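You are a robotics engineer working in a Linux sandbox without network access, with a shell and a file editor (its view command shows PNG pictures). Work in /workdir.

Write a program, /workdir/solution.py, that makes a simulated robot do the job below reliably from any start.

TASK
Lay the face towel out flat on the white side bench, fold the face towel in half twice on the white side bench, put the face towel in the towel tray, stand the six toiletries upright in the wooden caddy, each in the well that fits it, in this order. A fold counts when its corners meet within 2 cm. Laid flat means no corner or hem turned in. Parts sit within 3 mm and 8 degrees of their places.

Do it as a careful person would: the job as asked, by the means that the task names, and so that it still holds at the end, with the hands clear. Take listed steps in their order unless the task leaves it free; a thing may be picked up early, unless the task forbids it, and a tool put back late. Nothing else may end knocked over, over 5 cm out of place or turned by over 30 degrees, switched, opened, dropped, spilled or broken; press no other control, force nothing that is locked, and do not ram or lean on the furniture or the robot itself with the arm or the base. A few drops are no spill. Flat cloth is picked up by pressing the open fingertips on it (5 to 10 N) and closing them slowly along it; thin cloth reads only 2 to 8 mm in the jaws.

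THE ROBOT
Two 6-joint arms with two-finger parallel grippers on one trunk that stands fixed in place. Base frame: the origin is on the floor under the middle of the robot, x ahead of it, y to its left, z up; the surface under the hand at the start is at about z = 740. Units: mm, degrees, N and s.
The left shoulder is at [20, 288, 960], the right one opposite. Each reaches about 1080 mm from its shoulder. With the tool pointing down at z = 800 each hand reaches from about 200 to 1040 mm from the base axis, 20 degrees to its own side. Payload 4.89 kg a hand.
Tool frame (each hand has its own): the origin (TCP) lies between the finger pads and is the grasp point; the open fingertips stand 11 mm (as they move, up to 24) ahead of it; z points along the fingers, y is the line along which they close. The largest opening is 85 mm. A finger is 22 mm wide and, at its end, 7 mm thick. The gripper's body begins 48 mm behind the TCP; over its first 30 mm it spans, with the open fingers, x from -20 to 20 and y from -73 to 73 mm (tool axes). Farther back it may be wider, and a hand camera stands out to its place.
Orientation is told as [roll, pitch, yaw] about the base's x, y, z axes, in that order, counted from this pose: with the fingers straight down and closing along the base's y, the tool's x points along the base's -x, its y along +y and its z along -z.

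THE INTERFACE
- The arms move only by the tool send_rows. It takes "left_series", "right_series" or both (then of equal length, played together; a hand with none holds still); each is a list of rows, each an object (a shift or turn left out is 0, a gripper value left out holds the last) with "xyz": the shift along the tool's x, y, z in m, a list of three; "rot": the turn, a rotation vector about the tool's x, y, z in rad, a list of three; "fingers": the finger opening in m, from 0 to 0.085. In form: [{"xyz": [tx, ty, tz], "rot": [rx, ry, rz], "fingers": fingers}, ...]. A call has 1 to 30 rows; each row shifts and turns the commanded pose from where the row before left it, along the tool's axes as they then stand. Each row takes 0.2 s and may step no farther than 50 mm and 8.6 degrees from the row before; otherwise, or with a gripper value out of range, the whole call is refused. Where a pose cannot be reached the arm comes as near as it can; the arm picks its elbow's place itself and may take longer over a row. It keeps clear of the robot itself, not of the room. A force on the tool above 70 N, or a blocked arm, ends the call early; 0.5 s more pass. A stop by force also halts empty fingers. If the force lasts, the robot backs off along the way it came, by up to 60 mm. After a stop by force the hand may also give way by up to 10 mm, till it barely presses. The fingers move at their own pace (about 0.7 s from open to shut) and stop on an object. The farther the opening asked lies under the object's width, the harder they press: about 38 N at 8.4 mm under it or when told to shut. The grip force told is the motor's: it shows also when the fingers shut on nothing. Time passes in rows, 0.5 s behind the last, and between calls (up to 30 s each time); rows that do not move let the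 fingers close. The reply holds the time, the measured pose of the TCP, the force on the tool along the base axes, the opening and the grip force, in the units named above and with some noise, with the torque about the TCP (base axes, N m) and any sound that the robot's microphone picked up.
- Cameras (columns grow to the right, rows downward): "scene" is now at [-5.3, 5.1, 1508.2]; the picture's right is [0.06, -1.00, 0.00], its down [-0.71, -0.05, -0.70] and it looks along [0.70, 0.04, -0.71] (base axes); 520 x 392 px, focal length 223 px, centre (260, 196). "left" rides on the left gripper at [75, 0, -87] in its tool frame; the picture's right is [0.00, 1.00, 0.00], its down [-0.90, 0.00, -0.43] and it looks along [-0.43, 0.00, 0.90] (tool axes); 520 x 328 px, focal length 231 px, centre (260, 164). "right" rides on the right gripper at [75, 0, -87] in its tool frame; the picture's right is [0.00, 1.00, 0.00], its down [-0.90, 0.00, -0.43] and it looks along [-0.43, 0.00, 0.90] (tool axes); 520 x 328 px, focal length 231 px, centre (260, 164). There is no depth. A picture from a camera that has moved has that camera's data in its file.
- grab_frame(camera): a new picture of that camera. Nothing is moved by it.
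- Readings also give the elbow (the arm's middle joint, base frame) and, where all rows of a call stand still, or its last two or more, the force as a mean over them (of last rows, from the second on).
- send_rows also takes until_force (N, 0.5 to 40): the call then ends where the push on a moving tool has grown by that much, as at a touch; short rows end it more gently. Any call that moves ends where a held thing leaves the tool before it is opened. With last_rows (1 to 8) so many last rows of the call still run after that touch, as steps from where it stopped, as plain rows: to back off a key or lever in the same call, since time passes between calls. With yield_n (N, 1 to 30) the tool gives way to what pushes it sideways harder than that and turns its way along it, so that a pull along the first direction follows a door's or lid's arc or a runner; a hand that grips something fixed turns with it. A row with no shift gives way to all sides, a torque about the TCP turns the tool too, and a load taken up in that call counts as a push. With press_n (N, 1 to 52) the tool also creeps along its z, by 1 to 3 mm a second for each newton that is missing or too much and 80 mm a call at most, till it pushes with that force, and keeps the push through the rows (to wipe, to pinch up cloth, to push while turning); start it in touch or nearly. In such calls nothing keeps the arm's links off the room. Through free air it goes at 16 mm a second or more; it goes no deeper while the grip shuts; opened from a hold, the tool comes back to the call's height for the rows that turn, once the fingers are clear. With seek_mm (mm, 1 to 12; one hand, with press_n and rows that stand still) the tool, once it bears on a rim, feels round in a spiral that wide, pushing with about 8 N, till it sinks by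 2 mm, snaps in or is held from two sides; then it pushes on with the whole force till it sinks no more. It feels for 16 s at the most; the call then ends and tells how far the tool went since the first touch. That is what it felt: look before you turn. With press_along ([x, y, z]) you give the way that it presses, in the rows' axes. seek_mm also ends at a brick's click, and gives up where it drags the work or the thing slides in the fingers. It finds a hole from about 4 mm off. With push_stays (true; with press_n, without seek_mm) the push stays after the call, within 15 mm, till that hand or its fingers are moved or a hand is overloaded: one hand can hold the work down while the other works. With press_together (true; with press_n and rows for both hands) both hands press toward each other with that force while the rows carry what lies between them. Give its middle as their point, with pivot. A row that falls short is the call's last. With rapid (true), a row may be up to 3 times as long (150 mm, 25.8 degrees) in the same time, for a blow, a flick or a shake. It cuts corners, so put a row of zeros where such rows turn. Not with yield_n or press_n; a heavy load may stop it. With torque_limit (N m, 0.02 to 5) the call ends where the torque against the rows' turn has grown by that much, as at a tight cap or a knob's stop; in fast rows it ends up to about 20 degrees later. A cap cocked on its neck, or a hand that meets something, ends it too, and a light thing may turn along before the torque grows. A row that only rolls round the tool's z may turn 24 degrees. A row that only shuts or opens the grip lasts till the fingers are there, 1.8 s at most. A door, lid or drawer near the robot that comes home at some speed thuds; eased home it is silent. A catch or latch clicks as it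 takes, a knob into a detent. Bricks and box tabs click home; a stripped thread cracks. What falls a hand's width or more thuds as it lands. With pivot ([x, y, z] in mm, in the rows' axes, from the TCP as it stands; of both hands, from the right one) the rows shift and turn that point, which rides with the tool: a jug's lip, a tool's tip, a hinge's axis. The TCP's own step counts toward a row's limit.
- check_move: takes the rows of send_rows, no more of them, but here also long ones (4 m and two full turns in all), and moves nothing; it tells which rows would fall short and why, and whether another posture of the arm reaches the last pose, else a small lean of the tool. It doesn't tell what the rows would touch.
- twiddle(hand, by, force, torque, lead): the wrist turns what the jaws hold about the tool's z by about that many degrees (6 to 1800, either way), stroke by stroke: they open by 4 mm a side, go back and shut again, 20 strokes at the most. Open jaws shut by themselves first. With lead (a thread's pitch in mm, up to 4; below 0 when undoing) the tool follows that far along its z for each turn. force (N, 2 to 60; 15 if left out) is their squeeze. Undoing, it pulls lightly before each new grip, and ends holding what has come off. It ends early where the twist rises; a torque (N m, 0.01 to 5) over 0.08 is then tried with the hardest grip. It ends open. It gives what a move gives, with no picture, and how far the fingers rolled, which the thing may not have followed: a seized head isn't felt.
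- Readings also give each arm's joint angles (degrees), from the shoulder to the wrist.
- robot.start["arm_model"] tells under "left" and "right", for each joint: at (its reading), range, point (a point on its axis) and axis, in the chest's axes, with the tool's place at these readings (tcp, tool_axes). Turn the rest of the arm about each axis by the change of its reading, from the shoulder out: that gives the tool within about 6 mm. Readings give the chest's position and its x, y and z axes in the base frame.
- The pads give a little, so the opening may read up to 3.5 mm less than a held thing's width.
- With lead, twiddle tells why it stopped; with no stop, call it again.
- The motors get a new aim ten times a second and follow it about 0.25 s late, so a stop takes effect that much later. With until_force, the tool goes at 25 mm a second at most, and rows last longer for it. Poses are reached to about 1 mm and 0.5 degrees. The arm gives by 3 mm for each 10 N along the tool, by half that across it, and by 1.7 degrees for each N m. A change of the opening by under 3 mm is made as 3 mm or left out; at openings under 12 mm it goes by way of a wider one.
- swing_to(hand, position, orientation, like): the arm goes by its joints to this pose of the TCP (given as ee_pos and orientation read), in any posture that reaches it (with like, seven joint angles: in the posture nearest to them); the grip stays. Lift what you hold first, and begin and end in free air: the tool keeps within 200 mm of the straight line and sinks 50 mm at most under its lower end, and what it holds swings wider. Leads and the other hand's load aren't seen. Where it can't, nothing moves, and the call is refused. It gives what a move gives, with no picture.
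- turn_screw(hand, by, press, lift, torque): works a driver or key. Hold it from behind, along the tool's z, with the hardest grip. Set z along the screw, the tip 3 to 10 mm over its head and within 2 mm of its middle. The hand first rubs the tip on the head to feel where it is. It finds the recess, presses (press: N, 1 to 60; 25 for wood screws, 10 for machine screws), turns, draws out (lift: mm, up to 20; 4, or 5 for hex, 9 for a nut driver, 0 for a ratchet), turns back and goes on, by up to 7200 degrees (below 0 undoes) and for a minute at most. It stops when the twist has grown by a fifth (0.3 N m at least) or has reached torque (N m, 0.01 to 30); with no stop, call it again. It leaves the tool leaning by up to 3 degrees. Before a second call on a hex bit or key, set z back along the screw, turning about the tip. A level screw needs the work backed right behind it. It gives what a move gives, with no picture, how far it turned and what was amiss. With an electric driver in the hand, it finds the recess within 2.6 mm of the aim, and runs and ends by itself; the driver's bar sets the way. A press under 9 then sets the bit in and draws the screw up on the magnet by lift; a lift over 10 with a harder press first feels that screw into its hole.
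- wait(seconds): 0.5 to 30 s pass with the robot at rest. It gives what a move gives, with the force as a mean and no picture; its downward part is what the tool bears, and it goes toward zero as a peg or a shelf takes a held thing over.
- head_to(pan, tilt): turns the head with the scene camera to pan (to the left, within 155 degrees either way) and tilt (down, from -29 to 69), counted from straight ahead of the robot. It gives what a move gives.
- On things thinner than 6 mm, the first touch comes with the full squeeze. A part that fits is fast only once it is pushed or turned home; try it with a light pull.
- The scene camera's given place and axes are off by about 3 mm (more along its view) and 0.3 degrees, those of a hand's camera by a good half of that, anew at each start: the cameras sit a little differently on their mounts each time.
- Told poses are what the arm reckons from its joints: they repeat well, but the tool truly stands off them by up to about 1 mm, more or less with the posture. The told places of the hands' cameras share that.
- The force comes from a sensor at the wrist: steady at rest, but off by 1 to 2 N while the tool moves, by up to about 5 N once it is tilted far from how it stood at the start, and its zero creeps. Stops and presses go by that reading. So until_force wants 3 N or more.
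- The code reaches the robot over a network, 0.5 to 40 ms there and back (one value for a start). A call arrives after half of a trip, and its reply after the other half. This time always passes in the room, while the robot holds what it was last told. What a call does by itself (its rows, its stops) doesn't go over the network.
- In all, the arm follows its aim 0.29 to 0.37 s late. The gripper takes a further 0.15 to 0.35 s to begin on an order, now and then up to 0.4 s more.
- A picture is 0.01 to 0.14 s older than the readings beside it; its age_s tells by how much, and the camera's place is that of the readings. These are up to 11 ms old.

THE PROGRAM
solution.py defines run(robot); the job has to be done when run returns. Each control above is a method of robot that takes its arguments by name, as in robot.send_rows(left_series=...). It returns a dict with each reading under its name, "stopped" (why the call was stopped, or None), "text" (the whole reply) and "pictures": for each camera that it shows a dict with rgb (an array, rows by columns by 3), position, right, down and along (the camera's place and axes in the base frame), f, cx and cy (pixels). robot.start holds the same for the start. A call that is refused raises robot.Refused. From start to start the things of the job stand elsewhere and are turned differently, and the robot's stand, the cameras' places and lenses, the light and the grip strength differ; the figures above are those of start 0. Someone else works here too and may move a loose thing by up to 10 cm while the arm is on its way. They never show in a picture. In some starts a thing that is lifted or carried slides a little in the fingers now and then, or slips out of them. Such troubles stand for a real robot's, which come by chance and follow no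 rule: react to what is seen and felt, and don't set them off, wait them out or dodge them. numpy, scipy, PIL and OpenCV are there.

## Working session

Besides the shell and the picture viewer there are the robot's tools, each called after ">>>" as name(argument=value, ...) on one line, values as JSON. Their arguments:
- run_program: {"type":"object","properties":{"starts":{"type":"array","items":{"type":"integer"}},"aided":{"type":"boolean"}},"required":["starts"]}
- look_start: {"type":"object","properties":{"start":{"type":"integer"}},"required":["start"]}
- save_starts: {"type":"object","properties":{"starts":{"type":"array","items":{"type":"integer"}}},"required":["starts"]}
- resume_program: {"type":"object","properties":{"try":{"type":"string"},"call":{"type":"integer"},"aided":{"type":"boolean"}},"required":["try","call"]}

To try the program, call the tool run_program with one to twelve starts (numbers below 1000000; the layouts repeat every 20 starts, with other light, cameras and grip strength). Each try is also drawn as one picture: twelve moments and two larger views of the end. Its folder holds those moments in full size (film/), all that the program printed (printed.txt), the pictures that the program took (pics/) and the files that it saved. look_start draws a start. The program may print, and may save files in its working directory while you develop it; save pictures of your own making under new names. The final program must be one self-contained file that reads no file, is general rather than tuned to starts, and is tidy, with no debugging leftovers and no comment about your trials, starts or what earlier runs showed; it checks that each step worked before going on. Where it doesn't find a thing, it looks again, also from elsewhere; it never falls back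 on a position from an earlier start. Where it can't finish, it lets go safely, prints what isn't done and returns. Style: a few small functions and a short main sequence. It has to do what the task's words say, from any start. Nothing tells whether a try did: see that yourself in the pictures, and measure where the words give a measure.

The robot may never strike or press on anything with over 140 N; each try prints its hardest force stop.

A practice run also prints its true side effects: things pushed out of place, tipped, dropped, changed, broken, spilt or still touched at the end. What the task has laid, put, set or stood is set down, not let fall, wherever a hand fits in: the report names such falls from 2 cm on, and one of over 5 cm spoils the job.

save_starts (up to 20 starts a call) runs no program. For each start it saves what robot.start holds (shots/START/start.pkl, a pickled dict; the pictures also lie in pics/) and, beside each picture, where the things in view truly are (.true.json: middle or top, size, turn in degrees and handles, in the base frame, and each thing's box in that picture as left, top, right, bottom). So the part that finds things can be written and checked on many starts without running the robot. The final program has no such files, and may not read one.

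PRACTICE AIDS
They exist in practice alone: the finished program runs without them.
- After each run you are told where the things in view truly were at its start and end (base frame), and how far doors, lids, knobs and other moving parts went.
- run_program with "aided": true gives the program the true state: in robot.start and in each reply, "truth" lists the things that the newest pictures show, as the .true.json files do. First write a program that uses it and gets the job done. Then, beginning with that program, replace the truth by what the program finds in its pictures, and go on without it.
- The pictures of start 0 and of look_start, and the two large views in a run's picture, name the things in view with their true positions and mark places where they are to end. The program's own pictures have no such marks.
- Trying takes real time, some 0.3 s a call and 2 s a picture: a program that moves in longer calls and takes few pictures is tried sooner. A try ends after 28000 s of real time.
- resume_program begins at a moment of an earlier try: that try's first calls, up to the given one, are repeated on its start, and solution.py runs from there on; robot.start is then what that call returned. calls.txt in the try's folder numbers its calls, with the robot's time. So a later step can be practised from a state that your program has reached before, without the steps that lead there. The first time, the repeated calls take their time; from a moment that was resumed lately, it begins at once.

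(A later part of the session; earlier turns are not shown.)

View /workdir/v/all_left0.png

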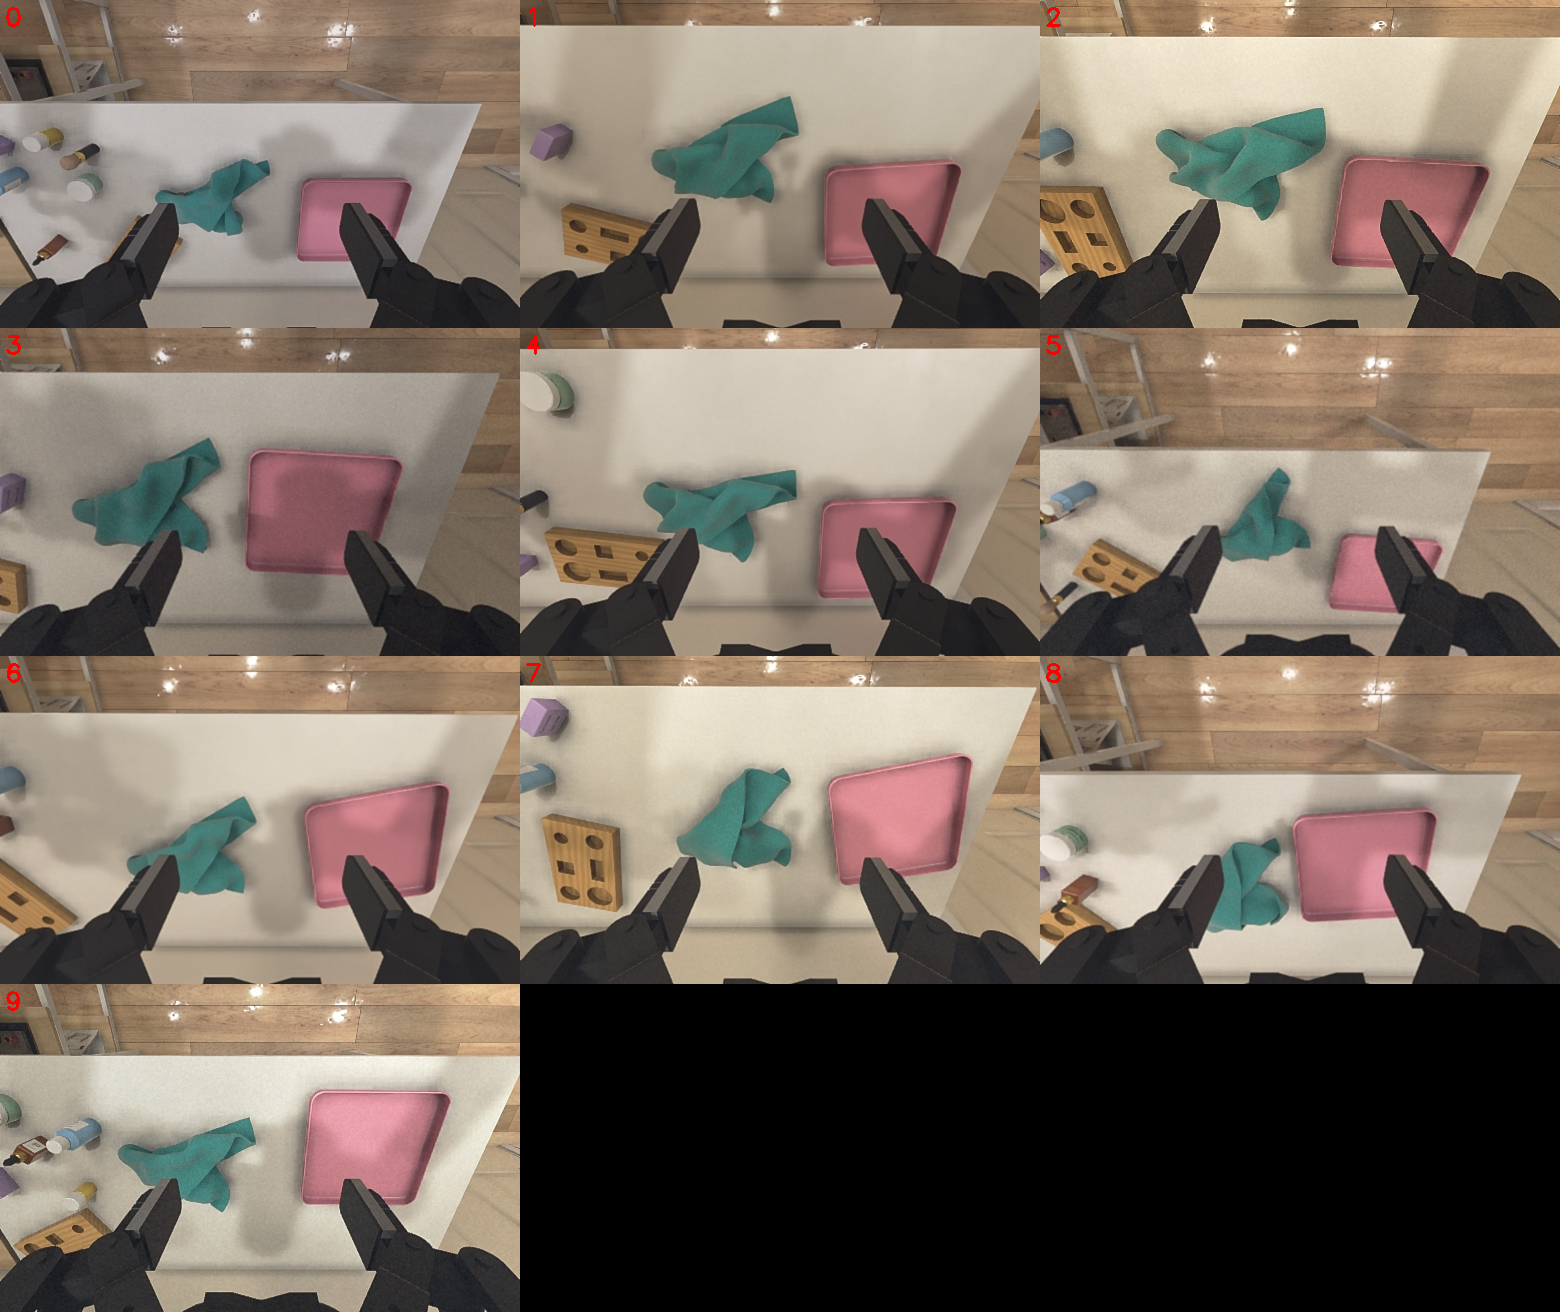

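View /workdir/v/all_right0.png

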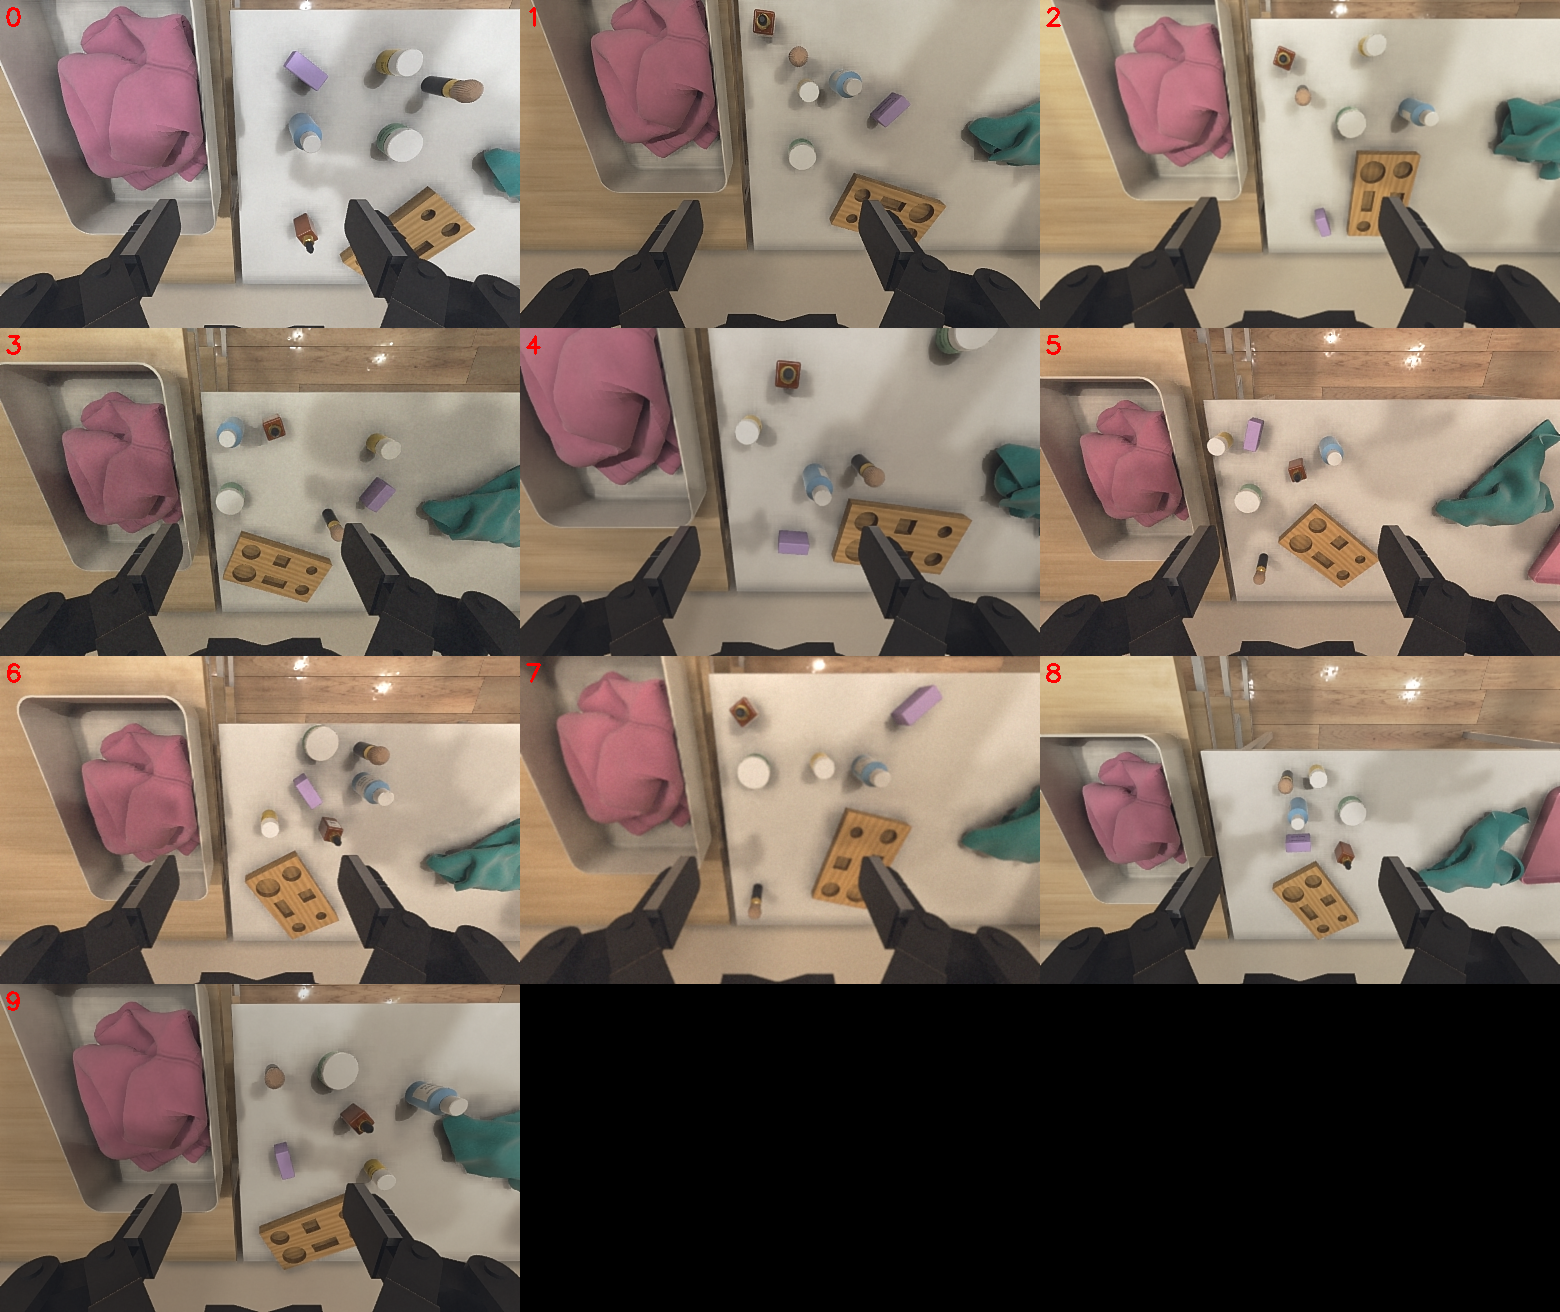

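View /workdir/v/all_scene1.png

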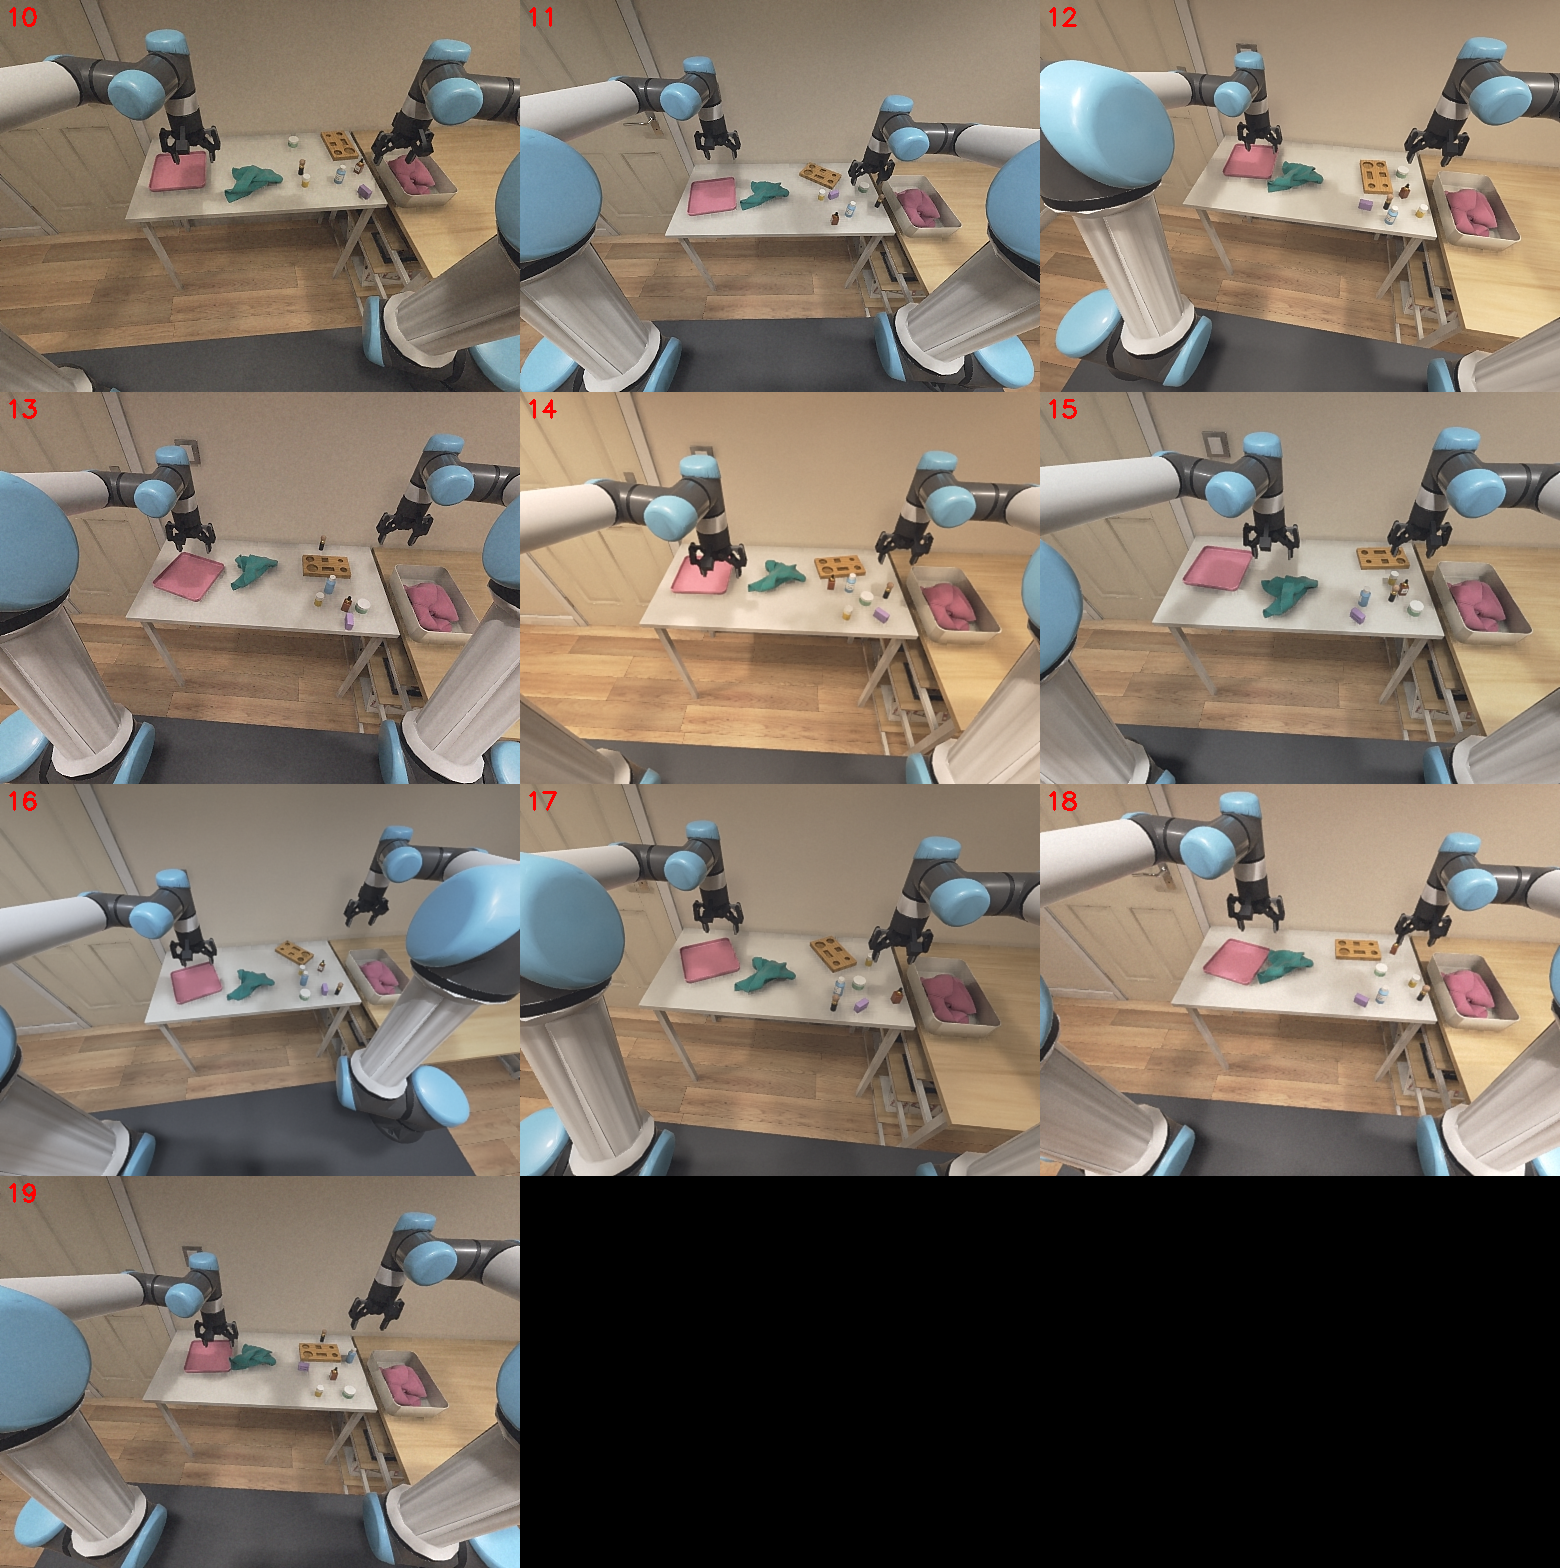

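```bash
mkdir -p /workdir/dev; cd /workdir/dev; cat > base0.py <<'EOF'
import time, os, pickle, json
import numpy as np
import cv2
from scipy.spatial.transform import Rotation as Rot

DOWN = np.diag([-1.0, 1.0, -1.0])
def rpy(r, p, y):
    return Rot.from_euler('xyz', [r, p, y], degrees=True).as_matrix() @ DOWN
def facing(yaw, lean=0.0):
    return rpy(0, -lean, yaw)

class Bot:
    def __init__(s, robot):
        s.r = robot; s.last = robot.start; s.n = 0; s.log = []
    def pose(s, h):
        return np.array(s.last[h + '_ee_pos'], float), rpy(*s.last[h + '_orientation'])
    def note(s, rep, tag=''):
        s.last = rep
        print(tag, 't=%.1f' % rep['clock'], 'wall=%.1f' % (time.time() - T0), rep['stopped'],
              *['%s %s %s F%s w%s g%s' % (h[0], rep[h + '_ee_pos'], rep[h + '_orientation'], rep[h + '_force'], rep[h + '_gripper_width'], rep[h + '_grip_force']) for h in ('left', 'right')], list(rep.get('pictures', {})), flush=True)
        return rep
    def rows(s, h, way, step, n=None, fingers=None):
        p, R = s.pose(h); out = []
        for k, (q, S) in enumerate(way):
            q = np.array(q, float)
            rv = Rot.from_matrix(R.T @ S).as_rotvec()
            m = n[k] if n else s.count(p, R, q, S, step)
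            for i in range(m):
                Ri = R @ Rot.from_rotvec(rv * i / m).as_matrix()
                row = {'xyz': list(Ri.T @ (q - p) / m / 1000), 'rot': list(rv / m)}
                out.append(row)
            p, R = q, S
        if fingers is not None: out[0]['fingers'] = fingers / 1000
        return out
    def count(s, p, R, q, S, step):
        a = np.degrees(np.linalg.norm(Rot.from_matrix(R.T @ S).as_rotvec()))
        return max(1, int(np.ceil(max(np.linalg.norm(np.array(q) - p) / step, a / 8.4))))
    def go(s, step=45, fingers=None, tag='go', opts={}, **ways):
        n = None
        for h, way in ways.items():
            p, R = s.pose(h); c = []
            for q, S in way:
                c.append(s.count(p, R, q, S, step)); p, R = np.array(q, float), S
            n = c if n is None else list(np.maximum(n, c))
        ser = {h + '_series': s.rows(h, way, step, n, fingers) for h, way in ways.items()}
        for i in range(0, sum(n), 30):
            rep = s.note(s.r.send_rows(**{k: v[i:i + 30] for k, v in ser.items()}, **opts), tag)
            if rep['stopped']: break
        return rep
    def grip(s, w, *hands, **opts):
        return s.note(s.r.send_rows(**{h + '_series': [{'fingers': w / 1000}] for h in hands}, **opts), 'grip')
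    def look(s, cam, tag=''):
        rep = s.r.grab_frame(camera=cam)
        pic = rep['pictures'][cam]
        pickle.dump({'pic': pic, 'truth': rep.get('truth'), 'last': {k: v for k, v in s.last.items() if k != 'pictures'}}, open('look_%03d_%s_%s.pkl' % (s.n, cam, tag), 'wb'))
        s.n += 1
        s.truth = rep.get('truth')
        print('look', s.n - 1, cam, tag, 'wall=%.1f' % (time.time() - T0), flush=True)
        return pic
T0 = time.time()
def thing(truth, name):
    if isinstance(truth, dict): truth = truth.get('things', truth)
    return next((t for t in truth if t['name'] == name), None)
EOF
cat > e1.py <<'EOF'
def run(robot):
    b = Bot(robot)
    print(os.getcwd(), os.listdir('.'), os.path.exists('/workdir/dev'), os.cpu_count())
    print(robot.start.get('truth'))
    tr = robot.start['truth']
    tw = np.array(thing(tr, 'face towel')['centre'])
    cd = np.array(thing(tr, 'wooden caddy')['centre'])
    rep = b.go(left=[([tw[0] - 20, tw[1] + 30, 930], facing(0, -15))], right=[([cd[0] - 170, cd[1] - 150, 950], facing(0))])
    print(rep['text']); print(rep.keys())
    r = robot.grab_frame(camera='left'); print(r.keys(), r['text'])
    b.look('left', 'towel'); b.look('right', 'all'); b.look('scene')
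    b.go(left=[([600, 350, 1000], facing(0))], right=[([cd[0] - 10, cd[1], 860], facing(0, -12))], fingers=85)
    b.look('right', 'caddy')
    b.go(right=[([cd[0] - 10, cd[1], 860], facing(0, -12))], fingers=0)
    b.look('right', 'caddy_shut')
    b.go(right=[([660, -230, 880], facing(0, 0))], fingers=85)
    b.look('right', 'items')
    b.go(right=[([520, -280, 850], facing(0, 25))], fingers=85)
    b.look('right', 'items')
    b.go(right=[([700, -350, 860], facing(0, 25))], fingers=85)
    b.look('right', 'items')
    print(robot.check_move(right_series=[{'xyz': [-0.4, 0, 0]}]))
    b.note(robot.head_to(pan=0, tilt=45))
    b.look('scene')
EOF
cat base0.py e1.py > ../solution.py
```

```text
(no output)
```

>>> run_program(starts=[0], aided=true)

```text
start 0: the program ran to its end; ended at 14 s after 18 calls; force stops 0; side effects: none; picture: runs/002_start0/film.png
truly, at the start (base frame, mm): face towel middle [755.0, 33.0, 764.0], its own corners [[835.0, 60.0, 752.0], [758.0, 10.0, 743.0], [824.0, 15.0, 755.0], [662.0, 151.0, 743.0]], 22% lying open; towel tray top [813.0, 336.0, 744.0], turned -90.0 degrees; wooden caddy middle [914.0, -158.0, 751.0], turned 141.0 degrees; toner bottle middle [694.0, -362.0, 782.0], turned 114.0 degrees; face oil bottle middle [873.0, -344.0, 777.0], turned 35.0 degrees; mask brush middle [637.0, -190.0, 779.0], turned -2.0 degrees; mask jar middle [715.0, -221.0, 758.0], turned -31.0 degrees; wrapped face soap middle [618.0, -365.0, 759.0], turned 55.0 degrees; balm stick middle [608.0, -255.0, 767.0], turned 39.0 degrees; pink pyjama shorts middle [671.0, -566.0, 781.0], its own corners (two of the hem, then the upper outer ends) [[627.0, -551.0, 745.0], [635.0, -662.0, 746.0], [748.0, -666.0,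 745.0], [770.0, -537.0, 747.0]], the middle of its top edge [699.0, -632.0, 745.0], 17% lying open; washing basket middle [675.0, -586.0, 780.0], turned -90.0 degrees
truly, at the end (base frame, mm): face towel middle [755.0, 33.0, 764.0], its own corners [[835.0, 60.0, 752.0], [758.0, 10.0, 743.0], [824.0, 15.0, 755.0], [662.0, 151.0, 743.0]], 22% lying open; towel tray top [813.0, 336.0, 744.0], turned -90.0 degrees; wooden caddy middle [914.0, -158.0, 751.0], turned 141.0 degrees; toner bottle middle [694.0, -362.0, 782.0], turned 114.0 degrees; face oil bottle middle [873.0, -344.0, 777.0], turned 35.0 degrees; mask brush middle [637.0, -190.0, 779.0], turned -2.0 degrees; mask jar middle [715.0, -221.0, 758.0], turned -31.0 degrees; wrapped face soap middle [618.0, -365.0, 759.0], turned 55.0 degrees; balm stick middle [608.0, -255.0, 767.0], turned 39.0 degrees; pink pyjama shorts middle [671.0, -566.0, 781.0], its own corners (two of the hem, then the upper outer ends) [[627.0, -551.0, 745.0], [635.0, -662.0, 746.0], [748.0, -666.0, 745.0], [770.0, -537.0, 747.0]], the middle of its top edge [699.0, -632.0, 745.0], 17% lying open; washing basket middle [675.0, -586.0, 780.0], turned -90.0 degrees; towel tray middle [813.0, 336.0, 751.0], turned -90.0 degrees
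truly, parts that move: brown carton left wall turns from 90 (shut) to 0 (open) degrees: 2 at the start, 2 to 2 on the way, 2 at the end; brown carton left top flap turns from 90 (shut) to 0 (open) degrees: 0 at the start, 0 to 0 on the way, 0 at the end; brown carton front top flap turns from 90 (shut) to 0 (open) degrees: 0 at the start, 0 to 0 on the way, 0 at the end
and would fall short': 'row 1 (row 1: joint 3 at its end (1 is at the shoulder); short by 21.0 mm and 0.0 degrees; no clear posture reaches the last pose from here; it does with the tool turned by [0.0, -30.0, 0.0] degrees about the base axes)', 'truth': [{'name': 'face towel', 'centre': [755.0, 33.0, 764.0], 'corners': [[662.0, 151.0, 743.0], [739.0, -83.0, 755.0], [824.0, 15.0, 755.0], [688.0, 154.0, 755.0]], 'top_z': 798.0, 'own_corners': [[835.0, 60.0, 752.0], [758.0, 10.0, 743.0], [824.0, 15.0, 755.0], [662.0, 151.0, 743.0]], 'lies_open': 0.22}, {'name': 'towel tray', 'top': [813.0, 336.0, 744.0], 'size': [219.0, 219.0], 'yaw': -90.0}, {'name': 'wooden caddy', 'centre': [914.0, -158.0, 751.0], 'size': [200.0, 118.0, 22.0], 'yaw': 141.0, 'tilt': 0, 'foot_top_z': [740.0, 762.0]}, {'name': 'toner bottle', 'centre': [694.0, -362.0, 782.0], 'size': [36.0, 36.0, 84.0], 'yaw': 114.0, 'tilt': 0, 'foot_top_z': [740.0, 824.0]}, {'name': 'face oil bottle', 'centre': [873.0, -344.0, 777.0], 'size': [28.0, 28.0, 75.0], 'yaw': 35.0, 'tilt': 0, 'foot_top_z': [740.0, 815.0]}, {'name': 'mask brush', 'centre': [637.0, -190.0, 779.0], 'size': [25.0, 25.0, 78.0], 'yaw': -2.0, 'tilt': 0, 'foot_top_z': [740.0, 818.0]}, {'name': 'mask jar', 'centre': [715.0, -221.0, 758.0], 'size': [48.0, 48.0, 36.0], 'yaw': -31.0, 'tilt': 0, 'foot_top_z': [740.0, 776.0]}, {'name': 'wrapped face soap', 'centre': [618.0, -365.0, 759.0], 'size':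 [50.0, 22.0, 38.0], 'yaw': 55.0, 'tilt': 0, 'foot_top_z': [740.0, 778.0]}, {'name': 'balm stick', 'centre': [608.0, -255.0, 767.0], 'size': [29.0, 29.0, 54.0], 'yaw': 39.0, 'tilt': 0, 'foot_top_z': [740.0, 794.0]}, {'name': 'pink pyjama shorts', 'centre': [671.0, -566.0, 781.0], 'corners': [[563.0, -502.0, 788.0], [570.0, -634.0, 747.0], [761.0, -668.0, 751.0], [745.0, -493.0, 770.0]], 'top_z': 871.0, 'own_corners': [[627.0, -551.0, 745.0], [635.0, -662.0, 746.0], [748.0, -666.0, 745.0], [770.0, -537.0, 747.0]], 'lies_open': 0.17, 'neck': [699.0, -632.0, 745.0]}, {'name': 'washing basket', 'centre': [675.0, -586.0, 780.0], 'size': [205.0, 320.0, 80.0], 'yaw': -90.0, 'tilt': 0, 'foot_top_z': [740.0, 820.0]}, {'name': 'towel tray', 'centre': [813.0, 336.0, 751.0], 'size': [225.0, 225.0, 22.0], 'yaw': -90.0, 'tilt': 0, 'foot_top_z': [740.0, 762.0]}], 'pictures': {}}
 t=14.4 wall=19.2 None l [599.7, 350.3, 999.9] [0.1, 0.1, -0.1] F[0.0, -0.1, 0.6] w85.0 g0.0 r [699.3, -350.0, 861.0] [0.0, -24.9, 0.1] F[1.6, 0.0, 0.5] w85.0 g0.0 []
look 8 scene  wall=19.8
```

```bash
cd /workdir; ls -R runs/002_start0 | head -80; cut -c1-400 runs/002_start0/printed.txt; cat runs/002_start0/calls.txt | cut -c1-200
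```

```text
runs/002_start0:
calls.txt
film
film.png
look_000_left_towel.pkl
look_001_right_all.pkl
look_002_scene_.pkl
look_003_right_caddy.pkl
look_004_right_caddy_shut.pkl
look_005_right_items.pkl
look_006_right_items.pkl
look_007_right_items.pkl
look_008_scene_.pkl
pics
printed.txt
solution.py

runs/002_start0/film:
00_0s.png
01_0s.png
02_2s.png
03_2s.png
04_8s.png
05_8s.png
06_13s.png
07_13s.png
08_14s.png
09_14s.png
10_14s.png
11_14s.png

runs/002_start0/pics:
000_left.json
000_left.png
000_right.json
000_right.png
000_scene.json
000_scene.png
002_left.json
002_left.png
003_left.json
003_left.png
004_right.json
004_right.png
005_scene.json
005_scene.png
007_right.json
007_right.png
009_right.json
009_right.png
012_right.json
012_right.png
014_right.json
014_right.png
017_right.json
017_right.png
020_scene.json
020_scene.png
/workdir/runs/002_start0 ['.link', 'solution.py', 'printed.txt', 'pics'] True 2
[{'name': 'face towel', 'centre': [755.0, 33.0, 764.0], 'corners': [[662.0, 151.0, 743.0], [739.0, -83.0, 755.0], [824.0, 15.0, 755.0], [688.0, 154.0, 755.0]], 'top_z': 798.0, 'own_corners': [[835.0, 60.0, 752.0], [758.0, 10.0, 743.0], [824.0, 15.0, 755.0], [662.0, 151.0, 743.0]], 'lies_open': 0.22}, {'name': 'towel tray', 'top': [813.0, 336.0, 744.0], 'size': [219.0, 219.0], 'yaw': -90.0}, {'name
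go t=1.9 wall=1.9 None l [735.0, 63.0, 929.8] [0.1, 15.0, -0.1] F[-1.2, -0.8, 0.6] w85.0 g0.0 r [743.7, -308.1, 949.7] [-0.1, 0.0, 0.0] F[0.2, -0.2, -0.2] w85.0 g0.0 []
clock: 1.9
left_ee_pos: [735.0, 63.0, 929.8]
left_orientation: [0.1, 15.0, -0.1]
left_force: [-1.2, -0.8, 0.6]
left_torque: [0.11, -0.18, -0.02]
left_gripper_width: 85.0
left_grip_force: 0.0
left_joint angles: [16.4, 49.3, 0.0, 47.8, 82.7, 85.9, 15.8]
left_elbow: [367.0, 321.9, 1237.1]
right_ee_pos: [743.7, -308.1, 949.7]
right_orientation: [-0.1, 0.0, 0.0]
right_force: [0.2, -0.2, -0.2]
right_torque: [0.02, 0.02, -0.02]
right_gripper_width: 85.0
right_grip_force: 0.0
right_joint angles: [-1.8, 29.9, 0.0, 80.5, 110.4, 90.1, -1.8]
right_elbow: [272.0, -420.0, 1327.9]
left joints allow a turn about the tool's z of: [190.0, -160.0]
right joints allow a turn about the tool's z of: [170.0, -170.0]
chest position: [-0.0, -0.0, 960.0]
chest axes: [[1.0, 0.0, -0.0001], [0.0, 1.0, 0.0], [0.0001, 0.0, 1.0]]
head pan, tilt: [3.6, 45.6]
dict_keys(['stopped', 'text', 'clock', 'left_ee_pos', 'left_orientation', 'left_force', 'left_torque', 'left_gripper_width', 'left_grip_force', 'left_joint angles', 'left_elbow', 'right_ee_pos', 'right_orientation', 'right_force', 'right_torque', 'right_gripper_width', 'right_grip_force', 'right_joint angles', 'right_elbow', "left joints allow a turn about the tool's z of", "right joints allow a t
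dict_keys(['stopped', 'text', 'taken', 'truth', 'pictures']) taken
look 0 left towel wall=2.9
look 1 right all wall=3.5
look 2 scene  wall=4.0
go t=4.6 wall=6.4 None l [599.6, 349.9, 999.8] [0.1, 0.1, -0.1] F[-0.3, -0.1, 0.3] w85.0 g0.2 r [888.6, -170.3, 866.9] [0.1, 10.7, 0.0] F[0.0, 0.0, -0.9] w85.0 g0.1 []
look 3 right caddy wall=7.0
go t=6.1 wall=8.4 None l [599.7, 349.8, 999.9] [0.1, 0.1, -0.1] F[-0.1, -0.2, 0.4] w85.0 g0.1 r [888.4, -170.5, 866.5] [0.1, 10.8, 0.0] F[-0.2, -0.1, -0.6] w0.0 g31.0 []
look 4 right caddy_shut wall=9.0
go t=8.3 wall=11.0 None l [599.6, 349.7, 1000.0] [0.1, 0.1, -0.1] F[-0.1, 0.2, 0.5] w85.0 g0.0 r [660.5, -229.5, 880.4] [0.1, -0.4, 0.0] F[1.0, -0.3, 0.0] w85.0 g0.0 []
look 5 right items wall=11.9
go t=10.7 wall=14.3 None l [599.7, 350.4, 999.9] [0.1, 0.1, -0.1] F[0.2, 0.2, 0.2] w85.0 g0.1 r [520.5, -279.7, 849.7] [0.0, -24.6, 0.1] F[1.5, -0.6, 0.8] w85.0 g0.0 []
look 6 right items wall=15.4
go t=13.3 wall=17.4 None l [599.7, 350.3, 999.9] [0.1, 0.1, -0.1] F[0.0, -0.2, 0.5] w85.0 g0.0 r [699.3, -350.0, 860.9] [0.0, -24.9, 0.1] F[1.2, -0.2, 0.6] w85.0 g0.0 []
look 7 right items wall=18.3
{'stopped': None, 'text': 'right hand would fall short: row 1 (row 1: joint 3 at its end (1 is at the shoulder); short by 21.0 mm and 0.0 degrees; no clear posture reaches the last pose from here; it does with the tool turned by [0.0, -30.0, 0.0] degrees about the base axes)', 'right hand would fall short': 'row 1 (row 1: joint 3 at its end (1 is at the shoulder); short by 21.0 mm and 0.0 degrees;
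 t=14.4 wall=19.2 None l [599.7, 350.3, 999.9] [0.1, 0.1, -0.1] F[0.0, -0.1, 0.6] w85.0 g0.0 r [699.3, -350.0, 861.0] [0.0, -24.9, 0.1] F[1.6, 0.0, 0.5] w85.0 g0.0 []
look 8 scene  wall=19.8
1 1.9 s send_rows
2 1.9 s grab_frame
3 1.9 s grab_frame
4 1.9 s grab_frame
5 1.9 s grab_frame
6 4.6 s send_rows
7 4.6 s grab_frame
8 6.1 s send_rows
9 6.1 s grab_frame
10 8.3 s send_rows
11 8.3 s grab_frame
12 10.7 s send_rows
13 10.7 s grab_frame
14 13.3 s send_rows
15 13.3 s grab_frame
16 13.4 s check_move
17 14.4 s head_to
18 14.4 s grab_frame
```

View /workdir/runs/002_start0/film.png

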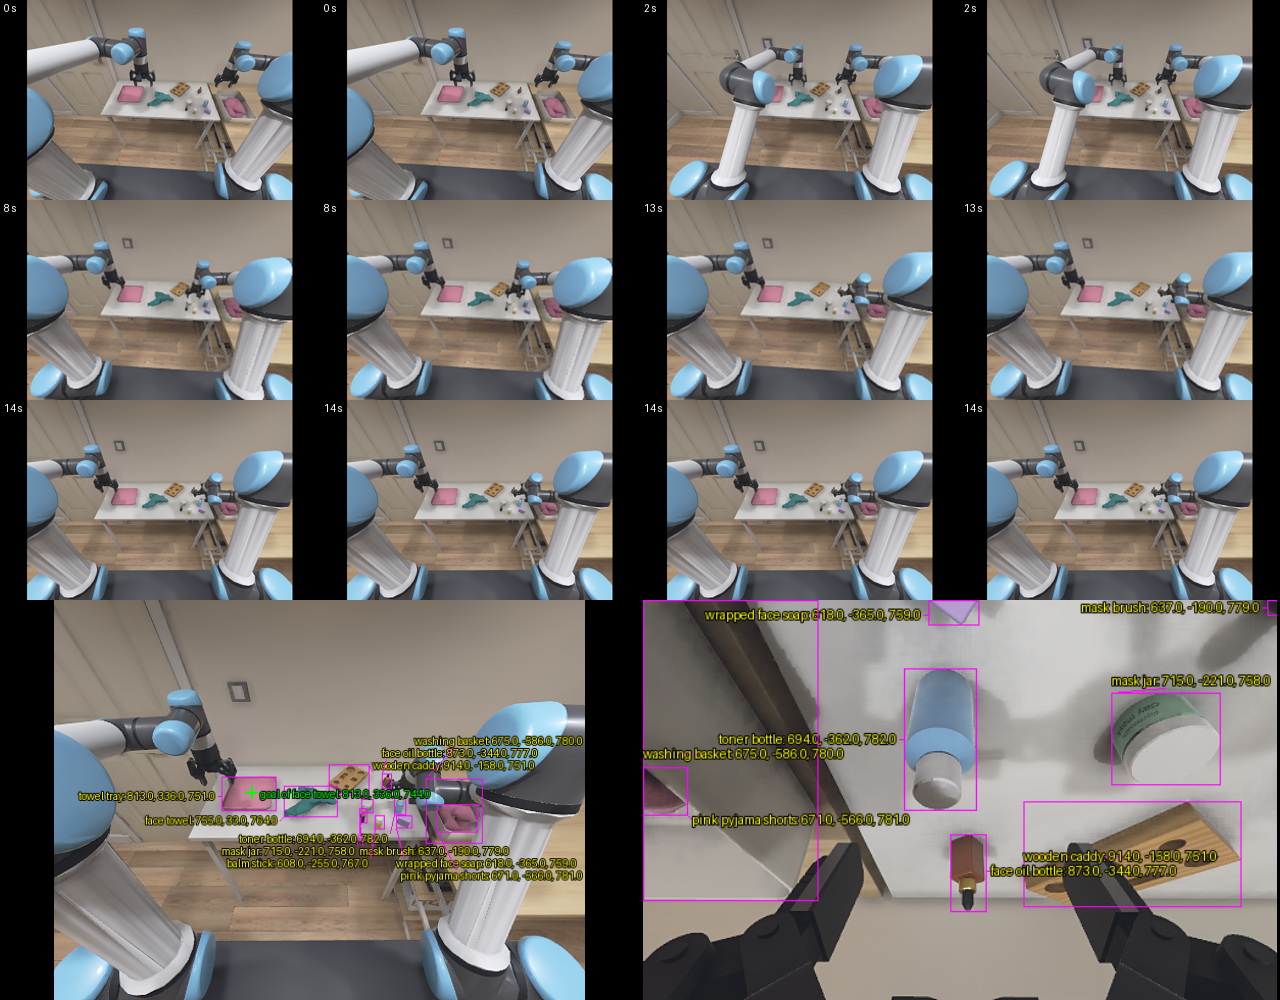

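```bash
cd /workdir; cat > dev/mont.py <<'EOF'
import sys, cv2, numpy as np, os
def mont(files, out, cols=2, scale=1.5):
    ims=[]
    for f in files:
        im=cv2.imread(f) if isinstance(f,str) else f
        im=cv2.resize(im,None,fx=scale,fy=scale,interpolation=cv2.INTER_CUBIC if scale>1 else cv2.INTER_AREA)
        if isinstance(f,str): cv2.putText(im,os.path.basename(f)[:-4],(4,14),0,0.5,(0,0,255),1)
        ims.append(im)
    H=max(i.shape[0] for i in ims); W=max(i.shape[1] for i in ims)
    ims=[cv2.copyMakeBorder(i,0,H-i.shape[0],0,W-i.shape[1],0) for i in ims]
    while len(ims)%cols: ims.append(np.zeros_like(ims[0]))
    cv2.imwrite(out,np.vstack([np.hstack(ims[i:i+cols]) for i in range(0,len(ims),cols)]))
if __name__=='__main__':
    mont(sys.argv[4:],sys.argv[1],int(sys.argv[2]),float(sys.argv[3]))
EOF
cd runs/002_start0/pics; python3 /workdir/dev/mont.py /workdir/v/m.png 2 1.6 003_left.png 004_right.png 007_right.png 009_right.png 012_right.png 014_right.png
```

```text
(no output)
```

View /workdir/v/m.png

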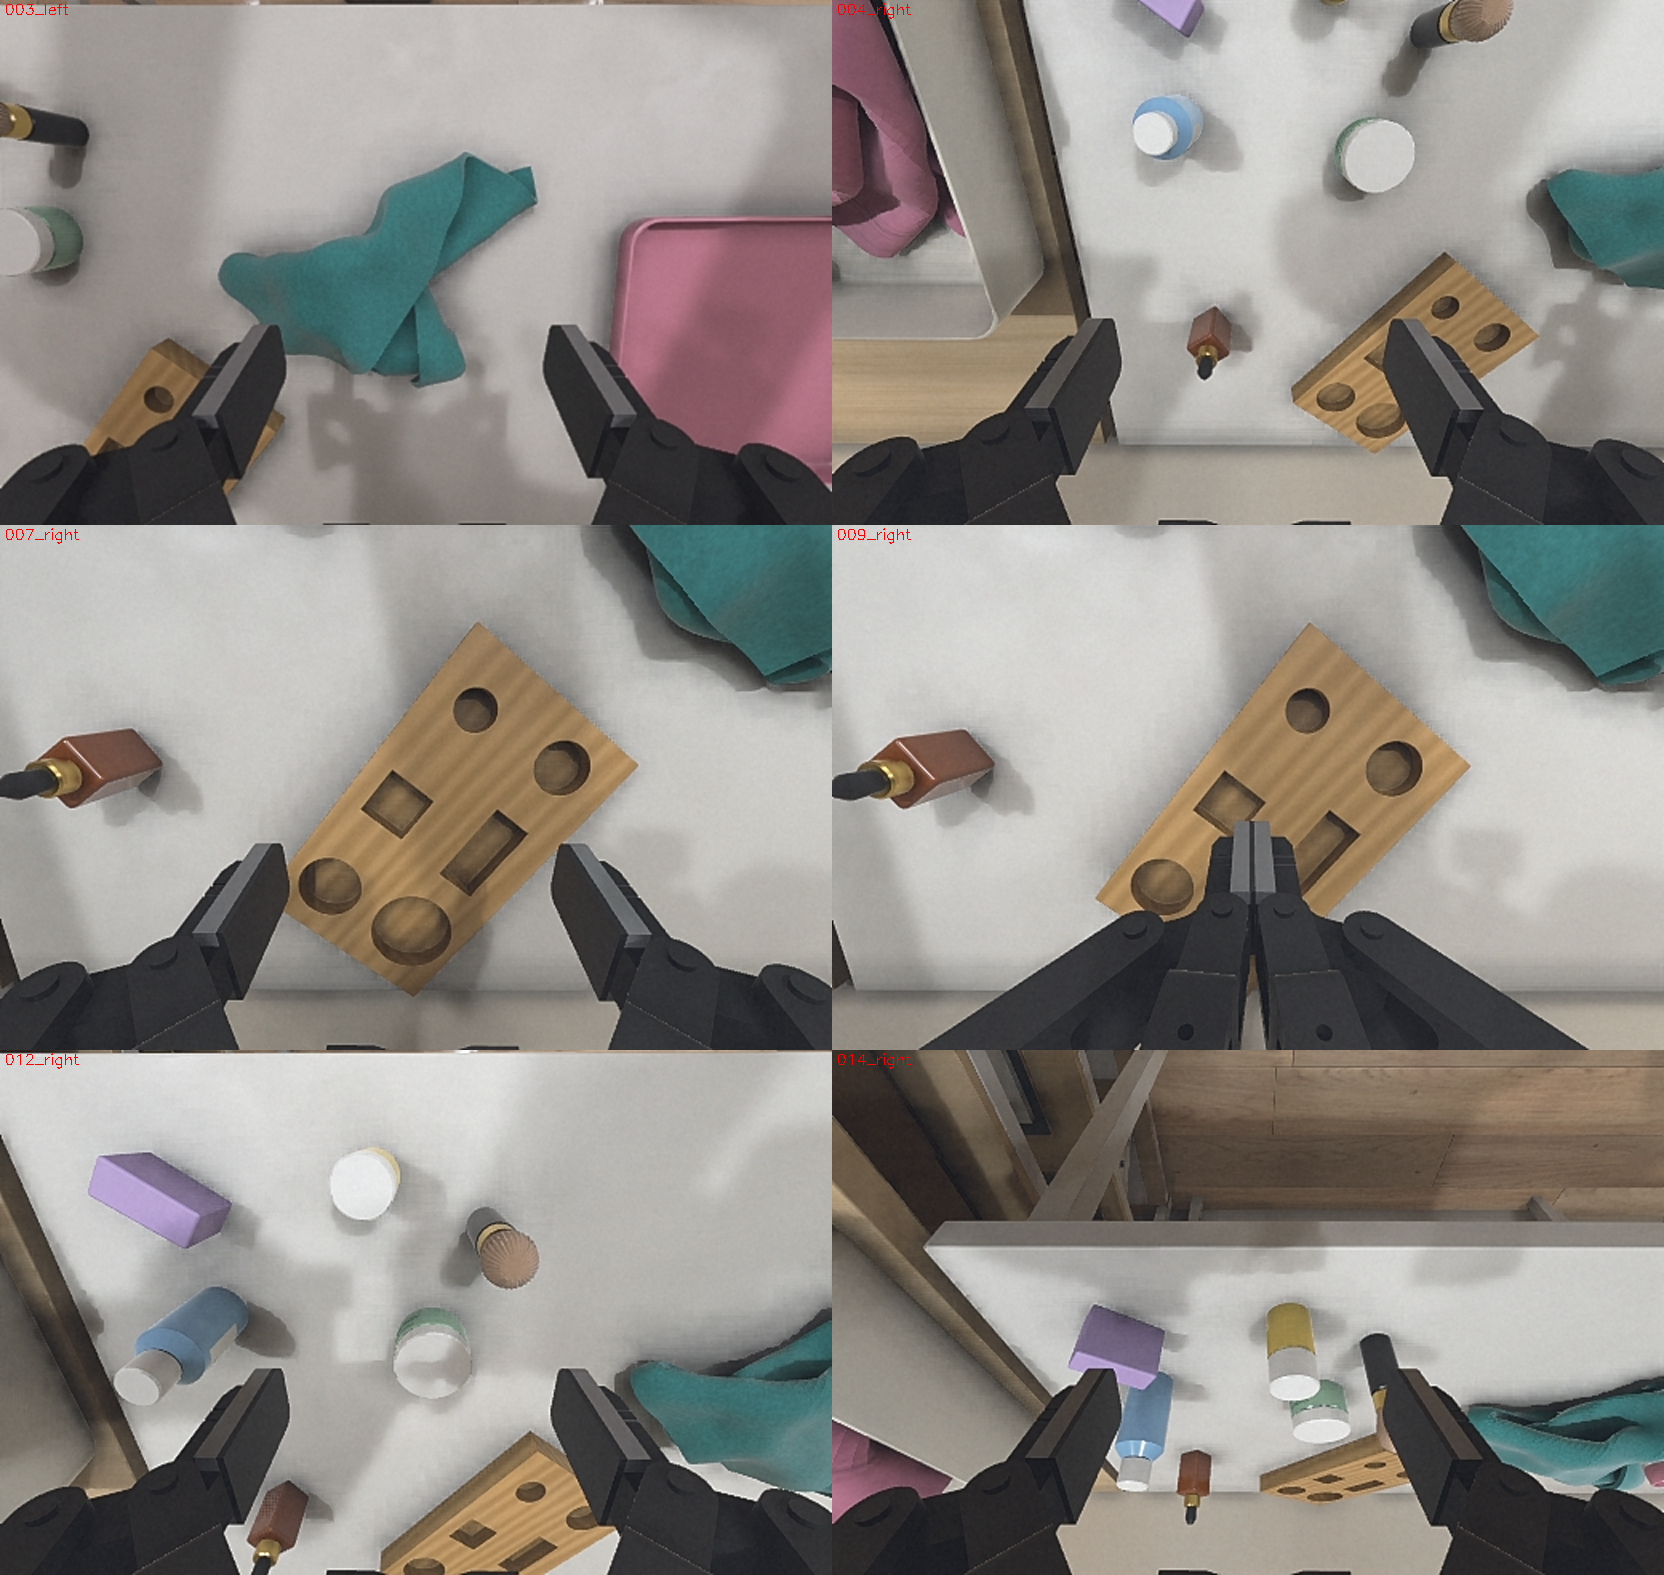

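```bash
cd /workdir/dev; cat > e2.py <<'EOF'
def tip(w): return np.sqrt(57.15**2 - (w/2-5)**2) - 32.6
def tw(b):
    t = thing(b.truth, 'face towel'); print('   towel', t and (t['own_corners'], t['lies_open'], t['top_z'])); return t
def run(robot):
    b = Bot(robot)
    t = thing(robot.start['truth'], 'face towel')
    c = np.array(t['own_corners'][3]); m = np.array(t['centre'])
    d = (m - c)[:2]; d /= np.linalg.norm(d)
    yaw = (np.degrees(np.arctan2(d[1], d[0])) + 90) % 180 - 90
    p = c[:2] + d * 12
    R = facing(yaw)
    b.go(left=[([*p, 830], R)], fingers=50)
    b.look('left'); tw(b)
    b.go(left=[([*p, 740 + tip(50) + 8], R)], step=25)
    b.look('left'); tw(b)
    b.go(left=[([*p, 740 + tip(50) - 6], R)], step=3, opts=dict(until_force=5))
    b.note(robot.send_rows(left_series=[{'fingers': w / 1000} for w in (50, 44, 38, 32, 26, 20, 14, 8, 0, 0, 0)], press_n=7))
    b.look('left'); tw(b)
    b.go(left=[([*p, 800], R)], step=15)
    b.look('left'); tw(b)
    b.go(left=[([*p, 950], R), ([680, 80, 1200], facing(0))], right=[([600,-300,1000], facing(0)), ([600, -200, 950], rpy(60, 0, 0))], step=30)
    b.look('left'); b.look('right'); b.look('scene'); tw(b)
    b.note(robot.wait(seconds=2))
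    b.look('scene'); tw(b)
    b.go(right=[([680, -200, 950], rpy(0, -60, 90))])
    b.look('right'); tw(b)
    b.go(left=[([680, 80, 1200], facing(80))])
    b.look('right'); b.look('scene'); tw(b)
EOF
cat base0.py e2.py > ../solution.py
```

```text
(no output)
```

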